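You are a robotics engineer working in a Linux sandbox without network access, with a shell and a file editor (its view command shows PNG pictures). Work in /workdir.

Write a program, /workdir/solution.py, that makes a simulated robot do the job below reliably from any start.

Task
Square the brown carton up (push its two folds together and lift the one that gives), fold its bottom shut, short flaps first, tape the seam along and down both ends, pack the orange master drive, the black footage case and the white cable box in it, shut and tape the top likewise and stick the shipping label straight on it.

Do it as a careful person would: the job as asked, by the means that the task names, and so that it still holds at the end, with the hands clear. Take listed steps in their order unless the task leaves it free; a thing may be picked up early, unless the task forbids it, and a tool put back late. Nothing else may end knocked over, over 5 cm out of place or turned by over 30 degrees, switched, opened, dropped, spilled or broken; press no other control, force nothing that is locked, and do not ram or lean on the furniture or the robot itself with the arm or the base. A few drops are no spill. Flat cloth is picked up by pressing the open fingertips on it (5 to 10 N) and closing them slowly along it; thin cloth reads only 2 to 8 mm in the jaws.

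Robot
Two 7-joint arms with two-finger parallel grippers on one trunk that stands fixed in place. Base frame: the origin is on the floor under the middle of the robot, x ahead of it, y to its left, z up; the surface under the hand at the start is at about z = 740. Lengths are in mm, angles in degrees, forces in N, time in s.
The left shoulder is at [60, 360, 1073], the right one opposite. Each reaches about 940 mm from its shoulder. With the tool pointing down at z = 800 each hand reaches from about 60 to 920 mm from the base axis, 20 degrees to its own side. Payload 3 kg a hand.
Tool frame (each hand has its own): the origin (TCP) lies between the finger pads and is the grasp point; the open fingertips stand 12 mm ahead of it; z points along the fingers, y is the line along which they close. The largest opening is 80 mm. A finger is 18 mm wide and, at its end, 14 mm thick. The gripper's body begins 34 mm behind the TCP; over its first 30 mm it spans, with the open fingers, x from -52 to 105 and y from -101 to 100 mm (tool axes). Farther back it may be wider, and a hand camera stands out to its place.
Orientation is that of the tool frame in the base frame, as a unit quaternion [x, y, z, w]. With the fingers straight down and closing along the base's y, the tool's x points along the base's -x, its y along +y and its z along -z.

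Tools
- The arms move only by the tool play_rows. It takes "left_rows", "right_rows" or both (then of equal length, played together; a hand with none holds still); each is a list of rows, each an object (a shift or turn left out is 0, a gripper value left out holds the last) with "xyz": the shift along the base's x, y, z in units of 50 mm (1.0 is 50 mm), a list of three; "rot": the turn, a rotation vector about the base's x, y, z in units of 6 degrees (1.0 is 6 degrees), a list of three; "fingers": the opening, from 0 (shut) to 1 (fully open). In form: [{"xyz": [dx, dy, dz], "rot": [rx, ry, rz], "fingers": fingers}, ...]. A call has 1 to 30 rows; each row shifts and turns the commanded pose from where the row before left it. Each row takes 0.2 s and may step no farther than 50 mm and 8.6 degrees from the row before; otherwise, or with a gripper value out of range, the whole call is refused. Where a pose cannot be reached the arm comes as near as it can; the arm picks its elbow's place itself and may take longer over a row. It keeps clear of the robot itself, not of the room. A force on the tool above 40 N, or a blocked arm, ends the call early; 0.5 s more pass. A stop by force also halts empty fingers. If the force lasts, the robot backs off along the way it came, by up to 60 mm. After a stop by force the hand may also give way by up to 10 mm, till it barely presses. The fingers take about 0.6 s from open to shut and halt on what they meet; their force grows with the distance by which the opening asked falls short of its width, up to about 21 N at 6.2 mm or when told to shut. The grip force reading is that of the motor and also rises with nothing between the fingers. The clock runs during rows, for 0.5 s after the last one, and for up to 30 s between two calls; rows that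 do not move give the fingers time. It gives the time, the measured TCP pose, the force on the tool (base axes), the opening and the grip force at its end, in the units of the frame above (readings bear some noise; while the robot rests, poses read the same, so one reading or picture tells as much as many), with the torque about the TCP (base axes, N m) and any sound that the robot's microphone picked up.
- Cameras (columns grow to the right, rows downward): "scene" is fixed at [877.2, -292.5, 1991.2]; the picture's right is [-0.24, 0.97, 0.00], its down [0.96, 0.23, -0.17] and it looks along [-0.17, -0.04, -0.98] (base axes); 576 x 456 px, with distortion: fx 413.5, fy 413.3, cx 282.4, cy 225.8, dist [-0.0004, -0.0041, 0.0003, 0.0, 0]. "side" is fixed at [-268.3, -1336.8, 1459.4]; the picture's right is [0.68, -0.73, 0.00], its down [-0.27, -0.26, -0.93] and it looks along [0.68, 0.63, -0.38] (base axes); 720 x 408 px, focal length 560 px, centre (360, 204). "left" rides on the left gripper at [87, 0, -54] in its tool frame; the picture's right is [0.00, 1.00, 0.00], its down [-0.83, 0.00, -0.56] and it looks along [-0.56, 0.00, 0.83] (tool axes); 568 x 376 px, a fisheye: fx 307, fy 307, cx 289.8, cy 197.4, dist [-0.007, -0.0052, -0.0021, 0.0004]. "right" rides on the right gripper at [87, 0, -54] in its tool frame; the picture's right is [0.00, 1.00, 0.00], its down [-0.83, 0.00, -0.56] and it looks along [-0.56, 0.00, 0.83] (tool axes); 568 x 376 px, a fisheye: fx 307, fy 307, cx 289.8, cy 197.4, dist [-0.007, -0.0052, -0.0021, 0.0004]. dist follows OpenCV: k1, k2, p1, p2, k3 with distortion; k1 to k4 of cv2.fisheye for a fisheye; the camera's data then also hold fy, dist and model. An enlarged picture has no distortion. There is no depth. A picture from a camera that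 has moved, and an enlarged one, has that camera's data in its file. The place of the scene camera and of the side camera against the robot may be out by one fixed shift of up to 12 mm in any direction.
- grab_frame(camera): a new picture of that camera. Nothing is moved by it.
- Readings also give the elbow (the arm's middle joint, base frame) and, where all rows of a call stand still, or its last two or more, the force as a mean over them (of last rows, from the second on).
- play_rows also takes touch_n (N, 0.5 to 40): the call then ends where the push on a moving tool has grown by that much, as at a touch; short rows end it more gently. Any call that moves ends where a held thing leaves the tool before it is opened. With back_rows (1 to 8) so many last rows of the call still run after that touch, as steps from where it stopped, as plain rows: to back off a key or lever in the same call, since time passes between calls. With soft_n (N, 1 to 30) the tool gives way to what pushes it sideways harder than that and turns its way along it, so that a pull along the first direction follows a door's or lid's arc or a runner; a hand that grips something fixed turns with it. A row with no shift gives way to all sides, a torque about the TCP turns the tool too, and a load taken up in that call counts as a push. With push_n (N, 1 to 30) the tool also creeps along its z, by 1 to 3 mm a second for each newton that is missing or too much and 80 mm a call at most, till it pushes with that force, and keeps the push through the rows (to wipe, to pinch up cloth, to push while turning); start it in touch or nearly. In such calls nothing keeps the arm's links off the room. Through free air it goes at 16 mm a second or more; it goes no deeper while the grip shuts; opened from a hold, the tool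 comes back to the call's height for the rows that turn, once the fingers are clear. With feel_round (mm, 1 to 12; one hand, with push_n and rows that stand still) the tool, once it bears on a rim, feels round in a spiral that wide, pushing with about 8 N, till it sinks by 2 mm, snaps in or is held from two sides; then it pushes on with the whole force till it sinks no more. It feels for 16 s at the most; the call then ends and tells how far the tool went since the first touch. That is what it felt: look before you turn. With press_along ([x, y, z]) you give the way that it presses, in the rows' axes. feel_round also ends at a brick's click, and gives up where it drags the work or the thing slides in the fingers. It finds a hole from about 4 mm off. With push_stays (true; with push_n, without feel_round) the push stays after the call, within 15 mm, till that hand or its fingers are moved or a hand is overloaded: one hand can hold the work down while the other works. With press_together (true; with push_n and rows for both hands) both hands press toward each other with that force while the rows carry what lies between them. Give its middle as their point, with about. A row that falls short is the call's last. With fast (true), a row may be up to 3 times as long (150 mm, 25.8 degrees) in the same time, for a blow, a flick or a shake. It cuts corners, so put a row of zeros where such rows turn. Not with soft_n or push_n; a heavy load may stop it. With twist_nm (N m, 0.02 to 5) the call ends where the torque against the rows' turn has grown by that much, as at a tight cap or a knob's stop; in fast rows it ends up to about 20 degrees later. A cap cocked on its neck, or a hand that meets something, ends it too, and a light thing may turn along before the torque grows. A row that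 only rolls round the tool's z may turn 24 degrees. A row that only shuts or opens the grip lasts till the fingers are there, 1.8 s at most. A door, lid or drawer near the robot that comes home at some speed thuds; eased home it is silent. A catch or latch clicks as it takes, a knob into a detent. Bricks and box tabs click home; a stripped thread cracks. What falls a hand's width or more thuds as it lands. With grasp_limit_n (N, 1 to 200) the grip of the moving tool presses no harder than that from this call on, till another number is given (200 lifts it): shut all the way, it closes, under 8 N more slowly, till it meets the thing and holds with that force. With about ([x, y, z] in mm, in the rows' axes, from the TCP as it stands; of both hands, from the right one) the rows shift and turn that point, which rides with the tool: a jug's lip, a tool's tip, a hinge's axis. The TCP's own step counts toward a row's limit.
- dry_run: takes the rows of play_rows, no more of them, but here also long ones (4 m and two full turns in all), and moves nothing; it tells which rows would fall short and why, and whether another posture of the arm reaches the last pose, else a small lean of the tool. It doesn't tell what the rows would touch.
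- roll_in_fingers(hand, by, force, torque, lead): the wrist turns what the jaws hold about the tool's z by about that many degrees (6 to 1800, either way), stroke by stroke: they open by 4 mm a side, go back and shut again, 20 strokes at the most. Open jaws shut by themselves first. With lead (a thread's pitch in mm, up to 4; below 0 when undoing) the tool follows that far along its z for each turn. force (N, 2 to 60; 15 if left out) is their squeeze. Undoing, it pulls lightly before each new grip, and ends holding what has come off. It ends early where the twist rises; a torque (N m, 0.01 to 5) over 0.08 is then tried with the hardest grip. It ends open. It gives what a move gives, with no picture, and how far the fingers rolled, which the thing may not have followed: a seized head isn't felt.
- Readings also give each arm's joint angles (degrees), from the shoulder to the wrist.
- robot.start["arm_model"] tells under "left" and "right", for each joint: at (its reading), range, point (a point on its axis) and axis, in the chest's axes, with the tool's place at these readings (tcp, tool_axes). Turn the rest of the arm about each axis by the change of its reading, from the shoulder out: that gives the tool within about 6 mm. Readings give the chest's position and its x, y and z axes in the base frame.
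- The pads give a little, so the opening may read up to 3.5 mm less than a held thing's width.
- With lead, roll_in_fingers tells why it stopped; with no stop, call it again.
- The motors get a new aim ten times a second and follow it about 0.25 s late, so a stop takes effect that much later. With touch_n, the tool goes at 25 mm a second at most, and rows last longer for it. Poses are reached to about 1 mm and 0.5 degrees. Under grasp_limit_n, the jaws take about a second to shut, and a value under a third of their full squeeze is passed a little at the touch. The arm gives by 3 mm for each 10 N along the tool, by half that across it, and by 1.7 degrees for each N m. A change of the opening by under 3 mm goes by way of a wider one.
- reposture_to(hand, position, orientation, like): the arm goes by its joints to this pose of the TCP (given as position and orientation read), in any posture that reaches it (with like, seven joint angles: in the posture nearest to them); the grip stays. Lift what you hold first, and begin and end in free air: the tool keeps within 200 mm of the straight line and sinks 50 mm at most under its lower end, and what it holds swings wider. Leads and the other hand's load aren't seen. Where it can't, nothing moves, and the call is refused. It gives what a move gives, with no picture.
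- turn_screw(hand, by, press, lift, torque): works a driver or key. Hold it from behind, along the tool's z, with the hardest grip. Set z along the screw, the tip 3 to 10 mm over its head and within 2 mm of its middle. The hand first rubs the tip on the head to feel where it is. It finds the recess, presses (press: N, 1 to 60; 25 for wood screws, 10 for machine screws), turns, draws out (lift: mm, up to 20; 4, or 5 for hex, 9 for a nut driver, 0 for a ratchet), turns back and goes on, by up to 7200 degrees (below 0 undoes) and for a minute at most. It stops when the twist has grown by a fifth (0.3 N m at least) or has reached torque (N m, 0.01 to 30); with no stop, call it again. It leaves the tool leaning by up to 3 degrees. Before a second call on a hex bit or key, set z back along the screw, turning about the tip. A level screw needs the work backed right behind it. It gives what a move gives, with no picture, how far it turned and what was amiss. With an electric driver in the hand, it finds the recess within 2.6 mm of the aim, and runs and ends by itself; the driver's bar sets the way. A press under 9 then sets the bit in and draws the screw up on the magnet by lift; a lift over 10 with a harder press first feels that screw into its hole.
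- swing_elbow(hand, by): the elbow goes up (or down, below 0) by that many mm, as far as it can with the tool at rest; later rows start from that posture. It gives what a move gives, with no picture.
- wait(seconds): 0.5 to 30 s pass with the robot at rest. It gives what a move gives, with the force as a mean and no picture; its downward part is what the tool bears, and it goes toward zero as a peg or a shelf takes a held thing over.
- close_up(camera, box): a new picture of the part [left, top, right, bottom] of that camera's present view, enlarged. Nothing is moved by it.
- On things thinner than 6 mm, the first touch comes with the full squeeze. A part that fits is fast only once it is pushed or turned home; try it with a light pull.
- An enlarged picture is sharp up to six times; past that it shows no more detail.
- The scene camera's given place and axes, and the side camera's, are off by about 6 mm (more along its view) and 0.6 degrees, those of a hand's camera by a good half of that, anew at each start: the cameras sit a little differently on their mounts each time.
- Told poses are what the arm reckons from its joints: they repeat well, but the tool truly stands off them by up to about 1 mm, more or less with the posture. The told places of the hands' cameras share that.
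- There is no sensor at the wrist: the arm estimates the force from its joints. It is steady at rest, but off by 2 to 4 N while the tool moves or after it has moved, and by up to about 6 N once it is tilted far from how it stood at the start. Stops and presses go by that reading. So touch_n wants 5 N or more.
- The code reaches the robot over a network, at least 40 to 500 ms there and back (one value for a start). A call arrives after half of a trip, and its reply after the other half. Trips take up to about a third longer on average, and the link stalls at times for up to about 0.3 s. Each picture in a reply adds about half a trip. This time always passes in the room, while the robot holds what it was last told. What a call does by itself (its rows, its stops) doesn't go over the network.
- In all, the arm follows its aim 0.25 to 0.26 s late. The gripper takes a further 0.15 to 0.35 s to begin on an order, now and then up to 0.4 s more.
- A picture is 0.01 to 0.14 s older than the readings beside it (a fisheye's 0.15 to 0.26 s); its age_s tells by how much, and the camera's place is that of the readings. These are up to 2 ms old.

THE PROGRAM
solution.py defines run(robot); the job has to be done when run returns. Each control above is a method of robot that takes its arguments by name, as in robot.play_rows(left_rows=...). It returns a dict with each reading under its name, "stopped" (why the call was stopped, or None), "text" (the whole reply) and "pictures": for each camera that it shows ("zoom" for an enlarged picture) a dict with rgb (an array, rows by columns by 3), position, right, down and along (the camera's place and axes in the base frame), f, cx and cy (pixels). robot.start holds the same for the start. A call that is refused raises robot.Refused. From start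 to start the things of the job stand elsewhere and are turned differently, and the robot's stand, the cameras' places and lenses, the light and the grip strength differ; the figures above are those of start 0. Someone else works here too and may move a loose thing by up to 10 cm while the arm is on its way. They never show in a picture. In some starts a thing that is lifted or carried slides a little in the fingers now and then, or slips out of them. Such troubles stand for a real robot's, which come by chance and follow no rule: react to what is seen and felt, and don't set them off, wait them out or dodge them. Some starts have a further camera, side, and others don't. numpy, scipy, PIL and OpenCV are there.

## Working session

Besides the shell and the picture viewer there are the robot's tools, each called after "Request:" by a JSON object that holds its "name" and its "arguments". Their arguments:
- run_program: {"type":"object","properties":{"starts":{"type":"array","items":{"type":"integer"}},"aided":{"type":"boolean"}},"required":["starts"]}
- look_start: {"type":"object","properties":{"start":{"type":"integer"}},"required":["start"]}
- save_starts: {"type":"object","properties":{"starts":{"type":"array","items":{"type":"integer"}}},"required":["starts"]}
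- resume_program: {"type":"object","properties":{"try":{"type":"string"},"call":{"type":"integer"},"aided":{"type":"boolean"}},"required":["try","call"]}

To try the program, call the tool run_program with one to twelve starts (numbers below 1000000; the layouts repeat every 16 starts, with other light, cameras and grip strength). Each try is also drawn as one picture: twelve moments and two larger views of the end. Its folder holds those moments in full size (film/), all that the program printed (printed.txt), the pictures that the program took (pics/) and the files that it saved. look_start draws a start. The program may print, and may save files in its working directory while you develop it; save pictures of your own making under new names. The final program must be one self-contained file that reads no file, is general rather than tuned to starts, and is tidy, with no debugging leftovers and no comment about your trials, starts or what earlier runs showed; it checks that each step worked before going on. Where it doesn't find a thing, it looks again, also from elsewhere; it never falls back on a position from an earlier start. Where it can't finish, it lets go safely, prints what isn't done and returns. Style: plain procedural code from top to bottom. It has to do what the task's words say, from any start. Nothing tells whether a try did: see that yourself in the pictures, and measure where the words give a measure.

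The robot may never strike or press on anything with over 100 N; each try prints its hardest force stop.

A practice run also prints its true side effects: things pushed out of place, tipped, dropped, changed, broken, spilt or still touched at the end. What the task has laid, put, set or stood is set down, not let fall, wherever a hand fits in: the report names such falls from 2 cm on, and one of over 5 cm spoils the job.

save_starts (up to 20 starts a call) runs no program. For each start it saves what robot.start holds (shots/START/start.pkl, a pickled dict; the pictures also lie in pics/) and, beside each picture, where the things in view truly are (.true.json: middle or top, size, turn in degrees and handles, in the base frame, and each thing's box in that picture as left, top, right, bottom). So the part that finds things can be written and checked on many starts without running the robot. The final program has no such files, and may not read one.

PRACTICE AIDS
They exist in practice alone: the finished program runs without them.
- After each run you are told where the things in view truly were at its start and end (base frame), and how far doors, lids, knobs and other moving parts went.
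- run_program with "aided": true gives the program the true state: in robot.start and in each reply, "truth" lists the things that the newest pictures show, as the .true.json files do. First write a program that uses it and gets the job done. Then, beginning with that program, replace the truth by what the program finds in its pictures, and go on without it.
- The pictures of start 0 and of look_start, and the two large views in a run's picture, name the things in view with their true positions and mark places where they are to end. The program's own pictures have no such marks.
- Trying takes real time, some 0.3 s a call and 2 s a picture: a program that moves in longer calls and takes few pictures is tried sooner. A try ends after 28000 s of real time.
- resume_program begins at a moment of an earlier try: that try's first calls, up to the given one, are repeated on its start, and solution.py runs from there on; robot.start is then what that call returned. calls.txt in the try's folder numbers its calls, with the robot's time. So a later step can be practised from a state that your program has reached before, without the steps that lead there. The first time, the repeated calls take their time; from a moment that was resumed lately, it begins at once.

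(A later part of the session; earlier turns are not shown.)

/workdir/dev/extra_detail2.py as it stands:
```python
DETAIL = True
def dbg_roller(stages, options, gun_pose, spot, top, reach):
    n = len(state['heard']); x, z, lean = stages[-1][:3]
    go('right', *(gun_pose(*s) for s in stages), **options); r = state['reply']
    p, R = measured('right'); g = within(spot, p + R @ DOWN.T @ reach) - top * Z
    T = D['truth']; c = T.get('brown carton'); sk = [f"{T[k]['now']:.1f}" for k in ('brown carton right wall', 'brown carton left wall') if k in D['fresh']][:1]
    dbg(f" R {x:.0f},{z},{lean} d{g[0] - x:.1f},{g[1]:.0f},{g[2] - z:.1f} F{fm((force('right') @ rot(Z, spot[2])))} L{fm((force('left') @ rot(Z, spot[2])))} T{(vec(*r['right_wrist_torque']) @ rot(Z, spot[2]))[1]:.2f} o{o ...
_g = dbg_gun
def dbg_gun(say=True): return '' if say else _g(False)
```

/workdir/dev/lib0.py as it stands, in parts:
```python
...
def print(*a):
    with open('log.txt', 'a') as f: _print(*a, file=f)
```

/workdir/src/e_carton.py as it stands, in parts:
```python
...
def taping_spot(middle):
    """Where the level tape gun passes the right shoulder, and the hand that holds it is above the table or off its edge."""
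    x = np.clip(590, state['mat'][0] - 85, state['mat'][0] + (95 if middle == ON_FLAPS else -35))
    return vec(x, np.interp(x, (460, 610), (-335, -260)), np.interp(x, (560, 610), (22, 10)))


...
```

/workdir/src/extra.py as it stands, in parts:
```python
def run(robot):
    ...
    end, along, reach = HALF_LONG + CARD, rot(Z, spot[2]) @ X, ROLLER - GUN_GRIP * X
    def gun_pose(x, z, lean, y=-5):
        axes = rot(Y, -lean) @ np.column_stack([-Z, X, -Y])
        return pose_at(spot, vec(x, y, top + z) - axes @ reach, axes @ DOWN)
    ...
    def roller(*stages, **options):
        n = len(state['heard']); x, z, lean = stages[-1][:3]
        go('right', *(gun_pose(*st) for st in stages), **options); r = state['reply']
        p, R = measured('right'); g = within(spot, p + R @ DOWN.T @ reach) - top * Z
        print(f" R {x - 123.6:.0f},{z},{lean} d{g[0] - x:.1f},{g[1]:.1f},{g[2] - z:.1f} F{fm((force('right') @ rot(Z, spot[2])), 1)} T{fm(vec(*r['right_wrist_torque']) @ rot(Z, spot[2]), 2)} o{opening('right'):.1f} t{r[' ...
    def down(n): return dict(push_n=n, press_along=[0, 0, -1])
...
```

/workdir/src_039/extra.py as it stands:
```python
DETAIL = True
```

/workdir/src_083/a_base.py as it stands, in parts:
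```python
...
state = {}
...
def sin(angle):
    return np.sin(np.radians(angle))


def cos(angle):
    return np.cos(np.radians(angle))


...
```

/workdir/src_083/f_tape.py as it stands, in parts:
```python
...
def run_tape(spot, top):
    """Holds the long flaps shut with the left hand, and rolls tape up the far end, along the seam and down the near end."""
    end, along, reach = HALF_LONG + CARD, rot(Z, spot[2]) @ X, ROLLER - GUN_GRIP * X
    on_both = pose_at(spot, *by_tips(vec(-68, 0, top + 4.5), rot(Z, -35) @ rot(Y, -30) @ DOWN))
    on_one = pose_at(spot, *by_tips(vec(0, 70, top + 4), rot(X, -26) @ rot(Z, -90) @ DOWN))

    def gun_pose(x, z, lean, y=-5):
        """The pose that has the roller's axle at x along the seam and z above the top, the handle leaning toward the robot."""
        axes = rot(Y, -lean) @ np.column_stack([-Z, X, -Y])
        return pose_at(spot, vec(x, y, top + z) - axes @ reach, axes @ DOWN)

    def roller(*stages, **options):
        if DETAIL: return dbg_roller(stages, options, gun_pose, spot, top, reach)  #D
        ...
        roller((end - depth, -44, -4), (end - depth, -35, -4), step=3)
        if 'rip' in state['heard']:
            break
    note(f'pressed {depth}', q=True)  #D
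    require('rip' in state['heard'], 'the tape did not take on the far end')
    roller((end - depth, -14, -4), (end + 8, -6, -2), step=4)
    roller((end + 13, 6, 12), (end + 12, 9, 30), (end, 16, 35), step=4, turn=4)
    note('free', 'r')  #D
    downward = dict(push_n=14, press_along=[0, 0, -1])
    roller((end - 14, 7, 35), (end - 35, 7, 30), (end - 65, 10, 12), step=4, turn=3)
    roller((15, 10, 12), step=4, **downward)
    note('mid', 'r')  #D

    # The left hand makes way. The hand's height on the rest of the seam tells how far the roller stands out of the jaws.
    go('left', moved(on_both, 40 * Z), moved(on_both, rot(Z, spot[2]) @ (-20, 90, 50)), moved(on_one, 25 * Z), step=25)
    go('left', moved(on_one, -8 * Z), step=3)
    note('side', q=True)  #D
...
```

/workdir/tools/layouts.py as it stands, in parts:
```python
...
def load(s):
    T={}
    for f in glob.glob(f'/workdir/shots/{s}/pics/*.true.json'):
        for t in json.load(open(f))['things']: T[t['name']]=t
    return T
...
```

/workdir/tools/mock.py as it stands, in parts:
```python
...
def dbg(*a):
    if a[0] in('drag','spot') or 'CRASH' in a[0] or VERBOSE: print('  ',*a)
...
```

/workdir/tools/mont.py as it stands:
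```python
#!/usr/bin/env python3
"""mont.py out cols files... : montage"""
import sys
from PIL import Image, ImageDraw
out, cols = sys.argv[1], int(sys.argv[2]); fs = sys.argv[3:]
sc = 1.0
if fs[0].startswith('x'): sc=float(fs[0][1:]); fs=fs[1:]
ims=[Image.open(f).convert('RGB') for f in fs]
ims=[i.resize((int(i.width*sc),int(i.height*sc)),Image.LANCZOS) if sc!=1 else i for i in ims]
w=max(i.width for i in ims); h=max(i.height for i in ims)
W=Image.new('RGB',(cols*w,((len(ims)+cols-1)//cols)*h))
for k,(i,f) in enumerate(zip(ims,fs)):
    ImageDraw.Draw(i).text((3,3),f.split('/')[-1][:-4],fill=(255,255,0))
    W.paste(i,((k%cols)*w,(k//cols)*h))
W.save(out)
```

Request:
{"name": "resume_program", "arguments": {"try": "077_start180", "call": 135}}

```text
start 180: the program ran to its end; ended at 318 s after 10 calls; force stops 0; side effects: parcel back bottom is still touched; parcel front bottom is still touched; parcel gun is still touched; picture: runs/085_start180/film.png
truly, at the start (base frame, mm): brown carton middle [656.0, -181.0, 746.0], turned -90.0 degrees; orange master drive middle [583.0, 24.0, 755.0], turned 96.0 degrees; brown carton inside top [611.0, -181.0, 832.0], turned -90.0 degrees; black footage case middle [567.0, 122.0, 756.0], turned -46.0 degrees; white cable box middle [644.0, 313.0, 758.0], turned 171.0 degrees; shipping label middle [785.0, 90.0, 819.0], turned -90.0 degrees; brown carton back bottom flap middle [562.0, -351.0, 756.0], turned to 0.0 degrees (shut 90.0, open 0.0); brown carton back wall middle [655.0, -351.0, 756.0], turned to 178.0 degrees (shut 90.0, open 0.0); brown carton right bottom flap middle [565.0, -386.0, 749.0], turned to -0.0 degrees (shut 90.0, open 0.0); brown carton front bottom flap middle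 [562.0, -181.0, 746.0], turned to 0.0 degrees (shut 90.0, open 0.0); brown carton left bottom flap middle [566.0, -146.0, 753.0], turned to 0.0 degrees (shut 90.0, open 0.0); brown carton right wall middle [655.0, -386.0, 749.0], turned to 2.0 degrees (shut 90.0, open 0.0); brown carton left wall middle [656.0, -146.0, 753.0], turned to 2.0 degrees (shut 90.0, open 0.0); green packing mat middle [695.0, -220.0, 742.0], turned -90.0 degrees; brown carton back top flap middle [749.0, -351.0, 756.0], turned to 0.0 degrees (shut 90.0, open 0.0); brown carton front top flap middle [750.0, -181.0, 746.0], turned to 0.0 degrees (shut 90.0, open 0.0)
truly, at the end (base frame, mm): brown carton middle [623.0, -345.0, 880.0], turned 10.0 degrees; orange master drive middle [583.0, 24.0, 755.0], turned 96.0 degrees; brown carton inside top [608.0, -260.0, 925.0], turned 10.0 degrees; black footage case middle [567.0, 122.0, 756.0], turned -46.0 degrees; white cable box middle [644.0, 314.0, 758.0], turned 171.0 degrees; shipping label middle [785.0, 90.0, 819.0], turned -90.0 degrees; brown carton left bottom flap middle [534.0, -275.0, 927.0], turned to 90.2 degrees (shut 90.0, open 0.0); red tape gun middle [716.0, -373.0, 1141.0], turned 11.0 degrees; brown carton left wall middle [491.0, -280.0, 880.0], turned to 87.7 degrees (shut 90.0, open 0.0); brown carton front bottom flap middle [615.0, -303.0, 931.0], turned to 90.3 degrees (shut 90.0, open 0.0); brown carton back bottom flap middle [607.0, -216.0, 931.0], turned to 90.3 degrees (shut 90.0, open 0.0); brown carton back wall middle [599.0, -173.0, 880.0], turned to 92.3 degrees (shut 90.0, open 0.0); brown carton right bottom flap middle [688.0, -244.0, 927.0], turned to 90.8 degrees (shut 90.0, open 0.0); brown carton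 left top flap middle [491.0, -280.0, 790.0], turned to 0.0 degrees (shut 90.0, open 0.0); brown carton front top flap middle [623.0, -345.0, 787.0], turned to 0.5 degrees (shut 90.0, open 0.0); brown carton back top flap middle [599.0, -174.0, 787.0], turned to 1.1 degrees (shut 90.0, open 0.0)
truly, parts that move: brown carton back bottom flap turns from 90 (shut) to 0 (open) degrees: 0 at the start, 0 to 90.3 on the way, 90.3 at the end; brown carton back wall turns from 90 (shut) to 0 (open) degrees: 178 at the start, 92.3 to 178 on the way, 92.3 at the end; brown carton right bottom flap turns from 90 (shut) to 0 (open) degrees: -0 at the start, -0 to 90.8 on the way, 90.8 at the end; brown carton front bottom flap turns from 90 (shut) to 0 (open) degrees: 0 at the start, 0 to 90.3 on the way, 90.3 at the end; brown carton left bottom flap turns from 90 (shut) to 0 (open) degrees: 0 at the start, 0 to 90.2 on the way, 90.2 at the end; brown carton right wall turns from 90 (shut) to 0 (open) degrees: 2 at the start, 2 to 2 on the way, 2 at the end; brown carton left wall turns from 90 (shut) to 0 (open) degrees: 2 at the start, 2 to 87.7 on the way, 87.7 at the end; brown carton back top flap turns from 90 (shut) to 0 (open) degrees: 0 at the start, 0 to 1.6 on the way, 1.1 at the end
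 R -14,7,35 d4.0,0.9,5.5 F2.3,-3.5,12.6 T-0.56,-0.95,0.24 o22.0 t304.6 rip {}
 R -35,7,30 d2.9,5.0,4.0 F1.4,-1.4,7.6 T-0.47,-0.74,0.01 o22.6 t305.9  {}
 R -65,10,12 d2.1,8.4,4.2 F2.0,-2.8,13.2 T-0.72,-0.79,-0.10 o22.9 t307.9 rip {}
 R -87,10,12 d-0.1,11.8,4.5 F3.7,-1.1,6.1 T-0.51,-0.21,0.21 o22.0 t309.7 rip {}
 R -109,10,12 d-0.5,14.9,4.6 F4.0,-1.6,5.8 T-0.56,-0.10,0.27 o22.0 t311.6 rip {}
 R -134,10,12 d-0.9,18.2,4.7 F1.2,-1.7,6.1 T-0.60,-0.18,0.13 o22.0 t313.6 rip, rip {}
 R -159,10,12 d4.2,18.1,4.3 F6.1,-3.7,5.9 T-0.98,-1.07,0.22 o22.0 t315.6 rip {}
 R -60,60,12 d-1.4,-121.1,2.9 F0.9,-2.9,-1.2 T-0.41,-0.01,0.17 o22.0 t317.9 snap {}
```

```bash
cd /workdir && cat > dev/variant.py <<'E'
for st in ((end - 14, 7, 35, 14), (end - 35, 7, 30, 18), (end - 65, 10, 12, 21)): roller(st, step=4, turn=3)
for st in ((37, 10, 12, 24), (15, 10, 12, 27), (-10, 10, 12, 30)): roller(st, step=4, **down(10))
E
python3 - <<'E'
import glob,re,numpy as np
R={}
for f in sorted(glob.glob('runs/0[6-8]*_start*/log.txt')):
    step=None; lastc=None
    for l in open(f):
        m=re.match(r'== (\d+)',l)
        if m: step=int(m[1])
        m=re.match(r'\[\d+\] carton ([-\d.,]+) c\S+ err ([-\d.,]+)',l)
        if m:
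            c,e=eval(m[1]),eval(m[2]); a=np.radians((c[2]+90)%180-90)
            if abs(np.degrees(a)-15)<15: R.setdefault(step,[]).append((-(e[0]*np.cos(a)+e[1]*np.sin(a)),-(-e[0]*np.sin(a)+e[1]*np.cos(a))))
for k,v in sorted(R.items()):
    v=np.array(v); print(k,len(v),'true minus found (along, across): mean',v.mean(0).round(1),'sd',v.std(0).round(1),'min',v.min(0).round(1),'max',v.max(0).round(1))
E
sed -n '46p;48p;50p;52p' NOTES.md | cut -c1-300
```

```text
(no output)
```

Request:
{"name": "resume_program", "arguments": {"try": "077_start180", "call": 135}}

```text
start 180: the program ran to its end; ended at 316 s after 9 calls; force stops 0; side effects: parcel back bottom is still touched; parcel front bottom is still touched; parcel gun is still touched; picture: runs/086_start180/film.png
truly, at the start (base frame, mm): brown carton middle [656.0, -181.0, 746.0], turned -90.0 degrees; orange master drive middle [583.0, 24.0, 755.0], turned 96.0 degrees; brown carton inside top [611.0, -181.0, 832.0], turned -90.0 degrees; black footage case middle [567.0, 122.0, 756.0], turned -46.0 degrees; white cable box middle [644.0, 313.0, 758.0], turned 171.0 degrees; shipping label middle [785.0, 90.0, 819.0], turned -90.0 degrees; brown carton back bottom flap middle [562.0, -351.0, 756.0], turned to 0.0 degrees (shut 90.0, open 0.0); brown carton back wall middle [655.0, -351.0, 756.0], turned to 178.0 degrees (shut 90.0, open 0.0); brown carton right bottom flap middle [565.0, -386.0, 749.0], turned to -0.0 degrees (shut 90.0, open 0.0); brown carton front bottom flap middle [562.0, -181.0, 746.0], turned to 0.0 degrees (shut 90.0, open 0.0); brown carton left bottom flap middle [566.0, -146.0, 753.0], turned to 0.0 degrees (shut 90.0, open 0.0); brown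 carton right wall middle [655.0, -386.0, 749.0], turned to 2.0 degrees (shut 90.0, open 0.0); brown carton left wall middle [656.0, -146.0, 753.0], turned to 2.0 degrees (shut 90.0, open 0.0); green packing mat middle [695.0, -220.0, 742.0], turned -90.0 degrees; brown carton back top flap middle [749.0, -351.0, 756.0], turned to 0.0 degrees (shut 90.0, open 0.0); brown carton front top flap middle [750.0, -181.0, 746.0], turned to 0.0 degrees (shut 90.0, open 0.0)
truly, at the end (base frame, mm): brown carton middle [623.0, -345.0, 880.0], turned 10.0 degrees; orange master drive middle [583.0, 24.0, 755.0], turned 96.0 degrees; brown carton inside top [608.0, -260.0, 925.0], turned 10.0 degrees; black footage case middle [567.0, 122.0, 756.0], turned -46.0 degrees; white cable box middle [644.0, 314.0, 758.0], turned 171.0 degrees; shipping label middle [785.0, 90.0, 819.0], turned -90.0 degrees; brown carton left bottom flap middle [534.0, -275.0, 927.0], turned to 90.2 degrees (shut 90.0, open 0.0); red tape gun middle [716.0, -373.0, 1142.0], turned 12.0 degrees; brown carton left wall middle [491.0, -280.0, 880.0], turned to 87.7 degrees (shut 90.0, open 0.0); brown carton front bottom flap middle [615.0, -303.0, 931.0], turned to 90.3 degrees (shut 90.0, open 0.0); brown carton back bottom flap middle [607.0, -216.0, 931.0], turned to 90.3 degrees (shut 90.0, open 0.0); brown carton back wall middle [599.0, -173.0, 880.0], turned to 92.3 degrees (shut 90.0, open 0.0); brown carton right bottom flap middle [688.0, -244.0, 927.0], turned to 90.8 degrees (shut 90.0, open 0.0); brown carton left top flap middle [491.0, -280.0, 790.0], turned to 0.0 degrees (shut 90.0, open 0.0); brown carton front top flap middle [623.0, -345.0, 787.0], turned to 0.5 degrees (shut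 90.0, open 0.0); brown carton back top flap middle [599.0, -174.0, 787.0], turned to 1.2 degrees (shut 90.0, open 0.0)
truly, parts that move: brown carton back bottom flap turns from 90 (shut) to 0 (open) degrees: 0 at the start, 0 to 90.3 on the way, 90.3 at the end; brown carton back wall turns from 90 (shut) to 0 (open) degrees: 178 at the start, 92.3 to 178 on the way, 92.3 at the end; brown carton right bottom flap turns from 90 (shut) to 0 (open) degrees: -0 at the start, -0 to 90.8 on the way, 90.8 at the end; brown carton front bottom flap turns from 90 (shut) to 0 (open) degrees: 0 at the start, 0 to 90.3 on the way, 90.3 at the end; brown carton left bottom flap turns from 90 (shut) to 0 (open) degrees: 0 at the start, 0 to 90.2 on the way, 90.2 at the end; brown carton right wall turns from 90 (shut) to 0 (open) degrees: 2 at the start, 2 to 2 on the way, 2 at the end; brown carton left wall turns from 90 (shut) to 0 (open) degrees: 2 at the start, 2 to 87.7 on the way, 87.7 at the end; brown carton back top flap turns from 90 (shut) to 0 (open) degrees: 0 at the start, 0 to 1.7 on the way, 1.2 at the end
 R -14,7,35 d4.0,11.1,4.8 F2.3,-2.9,10.1 T-0.59,-0.86,0.15 o22.3 t305.0 rip {}
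 R -35,7,30 d4.3,15.7,4.8 F2.1,-2.4,13.5 T-0.62,-0.92,0.23 o22.3 t306.2  {}
 R -65,10,12 d2.1,20.0,3.9 F1.7,-1.9,13.5 T-0.66,-0.64,-0.02 o22.6 t308.3 rip {}
 R -87,10,12 d0.7,23.3,4.2 F4.5,-1.7,7.5 T-0.69,-0.36,0.38 o22.6 t310.1 rip {}
 R -109,10,12 d-0.8,26.0,4.3 F3.4,-1.9,6.2 T-0.72,-0.16,0.35 o22.0 t311.9  {}
 R -134,10,12 d-0.7,29.1,4.4 F1.9,-1.5,6.9 T-0.58,-0.22,0.20 o22.0 t314.0  {}
 R -60,60,12 d-1.8,-120.6,2.4 F0.6,-0.3,-2.4 T-0.61,0.00,0.05 o22.0 t316.0 snap {}
```

```bash
cd /workdir && python3 - <<'E'
import glob,pickle,numpy as np
for k in (4,5,10,11):
    v=[]
    for f in sorted(glob.glob(f'runs/0[6-8]*_start*/state{k}.pkl')):
        s,n=pickle.load(open(f,'rb')); T={t['name']:t for t in s['reply'].get('truth') or []}
        if 'brown carton' not in T: continue
        t=T['brown carton']; c=s['carton']; yaw=(c[2]+90)%180-90; a=np.radians(yaw)
        e=np.array(t['centre'][:2])-c[:2]; y=-e[0]*np.sin(a)+e[1]*np.cos(a)
        v.append((y-np.sign(y)*86.8,(t['yaw']-yaw+90)%180-90,s['skew'],s['overview']=='scene'))
    v=np.array(v)
    for m in (1,0):
        w=v[v[:,3]==m][:,:3]; w=w[np.abs(w[:,0])<20]
        if len(w): print(k,'scene' if m else 'hand',len(w),'across,yaw,skew mean',w.mean(0).round(1),'sd',w.std(0).round(1),'min',w.min(0).round(1),'max',w.max(0).round(1))
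E
```

```text
Traceback (most recent call last):
  File "<stdin>", line 9, in <module>
KeyError: 'overview'
```

```bash
cd /workdir && cat > tools/bias.py <<'E'
import glob,pickle,numpy as np
for k in (4,5,10,11):
    v=[]
    for f in sorted(glob.glob(f'runs/0[6-9]*_start*/state{k}.pkl')):
        s,n=pickle.load(open(f,'rb')); T={t['name']:t for t in s['reply'].get('truth') or []}
        if 'brown carton' not in T or 'overview' not in s: continue
        t=T['brown carton']; c=s['carton']; yaw=(c[2]+90)%180-90; a=np.radians(yaw)
        e=np.array(t['centre'][:2])-c[:2]; y=-e[0]*np.sin(a)+e[1]*np.cos(a)
        v.append((y-np.sign(y)*86.8,(t['yaw']-yaw+90)%180-90,s['skew'],s['overview']=='scene'))
    v=np.array(v)
    for m in (1,0):
        w=v[v[:,3]==m][:,:3]; w=w[np.abs(w[:,0])<20]
        if len(w): print(k,'scene' if m else 'hand',len(w),'across,yaw,skew mean',w.mean(0).round(1),'sd',w.std(0).round(1),'min',w.min(0).round(1),'max',w.max(0).round(1))
E
python3 tools/bias.py
```

```text
4 scene 84 across,yaw,skew mean [0.7 0.1 2.2] sd [0.8 0.3 0.7] min [-1.1 -0.7  0.4] max [2.4 0.9 3.5]
4 hand 1 across,yaw,skew mean [1.3 0.2 2.2] sd [0. 0. 0.] min [1.3 0.2 2.2] max [1.3 0.2 2.2]
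5 scene 70 across,yaw,skew mean [0.7 0.1 2. ] sd [1.2 0.3 0.7] min [-1.4 -0.6  0.3] max [3.5 0.8 3.6]
5 hand 1 across,yaw,skew mean [ 1.8 -0.4  2. ] sd [0. 0. 0.] min [ 1.8 -0.4  2. ] max [ 1.8 -0.4  2. ]
10 scene 51 across,yaw,skew mean [ 0.6  0.1 -2.1] sd [0.7 0.3 0.6] min [-0.8 -0.6 -3.6] max [ 2.3  0.7 -1.2]
10 hand 1 across,yaw,skew mean [ 2.1  0.4 -1. ] sd [0. 0. 0.] min [ 2.1  0.4 -1. ] max [ 2.1  0.4 -1. ]
11 scene 47 across,yaw,skew mean [ 0.6  0.  -2.1] sd [0.8 0.3 0.8] min [-1.  -0.6 -3.6] max [2.2 0.6 0.7]
11 hand 1 across,yaw,skew mean [ 1.9 -0.  -2.1] sd [0. 0. 0.] min [ 1.9 -0.  -2.1] max [ 1.9 -0.  -2.1]
```

```bash
cd /workdir && sed -n '122,156p' runs/083_start204/calls.txt | awk '{printf "%s:%.1f%s ", $1,$2-p,($4=="play_rows"?"":substr($4,1,2)); p=$2}'; echo; echo; sed -n '122,156p' runs/084_start204/calls.txt | awk '{printf "%s:%.1f%s ", $1,$2-p,($4=="play_rows"?"":substr($4,1,2)); p=$2}'; echo; grep "\] near\|\] side\|\] free\|\] held\|top reach\|\] carton" runs/084_start204/log.txt | cut -c1-60 | tail -8; python3 tools/mont.py /workdir/pics/m.png 1 x0.6 pics/v.jpg
```

```text
122:275.1gr 123:1.8 124:1.2 125:2.4 126:1.3 127:3.2 128:6.6 129:2.1 130:3.4 131:2.7 132:6.6 133:1.1 134:3.6 135:2.8 136:4.1 137:2.8 138:6.7 139:1.4 140:2.9 141:5.1 142:2.2 143:2.5 144:2.4 145:2.3 146:2.4 147:3.3 148:1.6 149:1.7 150:3.2 151:1.3 152:2.2 153:3.3re 154:2.3 155:1.6 156:3.2 

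122:277.2gr 123:1.7 124:1.3 125:2.5 126:1.2 127:3.3 128:6.6 129:2.2 130:3.5 131:2.6 132:6.7 133:1.0 134:3.7 135:2.8 136:3.3 137:2.8 138:6.7 139:1.5 140:2.8 141:5.2 142:2.2 143:2.4 144:3.3 145:1.6 146:1.5 147:2.2 148:3.3 149:1.2 150:2.0 151:3.4re 152:2.3 153:1.8 154:2.6 155:1.3 156:2.4 
[113] carton 590.2,-271.4,13.9,0.9 c0.27,0.09 yaw 14.0 
[114] carton 590.2,-270.9,14.0,1.1 c0.28,0.27 yaw 14.0 
[120] held |l 519,-286,947 d0,-1,8 F1,0,15 o75 q51,41,7,84,-
[133] free |r 646,-262,1104 F0,2,-7 o22 bb90 fb90 lb93 rb93 
[137] side |l 572,-198,947 d0,-0,8 F-2,0,14 o76 q14,42,38,94
[139] top reach 168.5 |r 477,-302,1117 d0,2,3 e1.2 F1,4,11 o
[141] near |l 573,-198,947 d1,-0,8 F-1,1,14 o76 q14,42,38,94
[161] carton 590.4,-265.1,14.7,1.2 c0.28,0.25 yaw 15.0 
```

View /workdir/pics/m.png

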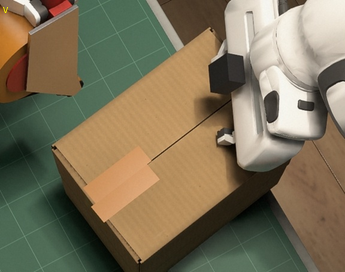

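```bash
cd /workdir && sed -i 's/def gun_pose(x, z, lean, y=-5)/def gun_pose(x, z, lean, y=4)/; s/downward = dict(push_n=14, /downward = dict(push_n=12, /; s/by_tips(vec(0, 70, top + 4)/by_tips(vec(0, 73, top + 4)/' src/f_tape.py && cp dev/extra_detail2.py src/extra.py && cat >> src/extra.py <<'E'
_slide = slide_carton
def slide_carton(middle, target):
    k = int(state['robot'].start['left_position'][0] * 10 + state['robot'].start['pictures']['scene']['f'] * 10) % 4
    if np.allclose(target, taping_spot(middle)) and k < 2:
        target = target + ((8, -17, 10), (25, 20, -8))[k]; dbg('   PERTURB', k)
    _slide(middle, target)
E
./mk.sh 99 && python3 tools/mock.py "[4]" "[4]" 2>&1 | tail -3 | cut -c1-200
```

```text
  File "<string>", line 1309, in roller
  File "<string>", line 1870, in dbg_roller
TypeError: 'NoneType' object is not subscriptable
```

```bash
cd /workdir && mv src/extra.py /tmp/extra.py && tail -6 /tmp/extra.py | sed "s/k = int.*/k = 0/" > src/extra.py && ./mk.sh 99 && python3 tools/mock.py "[4,12]" "range(12)" 2>&1 | tail -12 | cut -c1-200; mv /tmp/extra.py src/extra.py; ./mk.sh 99
```

```text
4 work [ 610.  -240.    12.3] pack [ 620. -115.   32.] 734
   spot orange master drive [583.  24. 186.] [755.5 322.8 186. ] 15 15
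Done: the carton is packed, taped and labelled.
   close {'1 open_carton:929 r gun': 8, '1 open_carton:930 r gun': 8, '5 roll:1010 l feeder': 5, '5 roll:1010 r gun': 4}
12 work [ 595.  -270.     9.5] pack [ 528.9 -203.2   32. ] 733
   spot black footage case [546.  74. -86.] [447.3 109.9 -86. ] -24 30
   drag black footage case [546.  74. -86.] [447.3 109.9 -86. ] 0 -12
Done: the carton is packed, taped and labelled.
   close {'1 open_carton:929 l feeder': 2, '1 open_carton:930 l feeder': 2, '1 open_carton:932 l feeder': 4, '2 roll:1010 l feeder': 3, '5 roll:1010 l feeder': -16, '5 roll:999 l feeder': 0, '5 roll:1
sim time 1002
```

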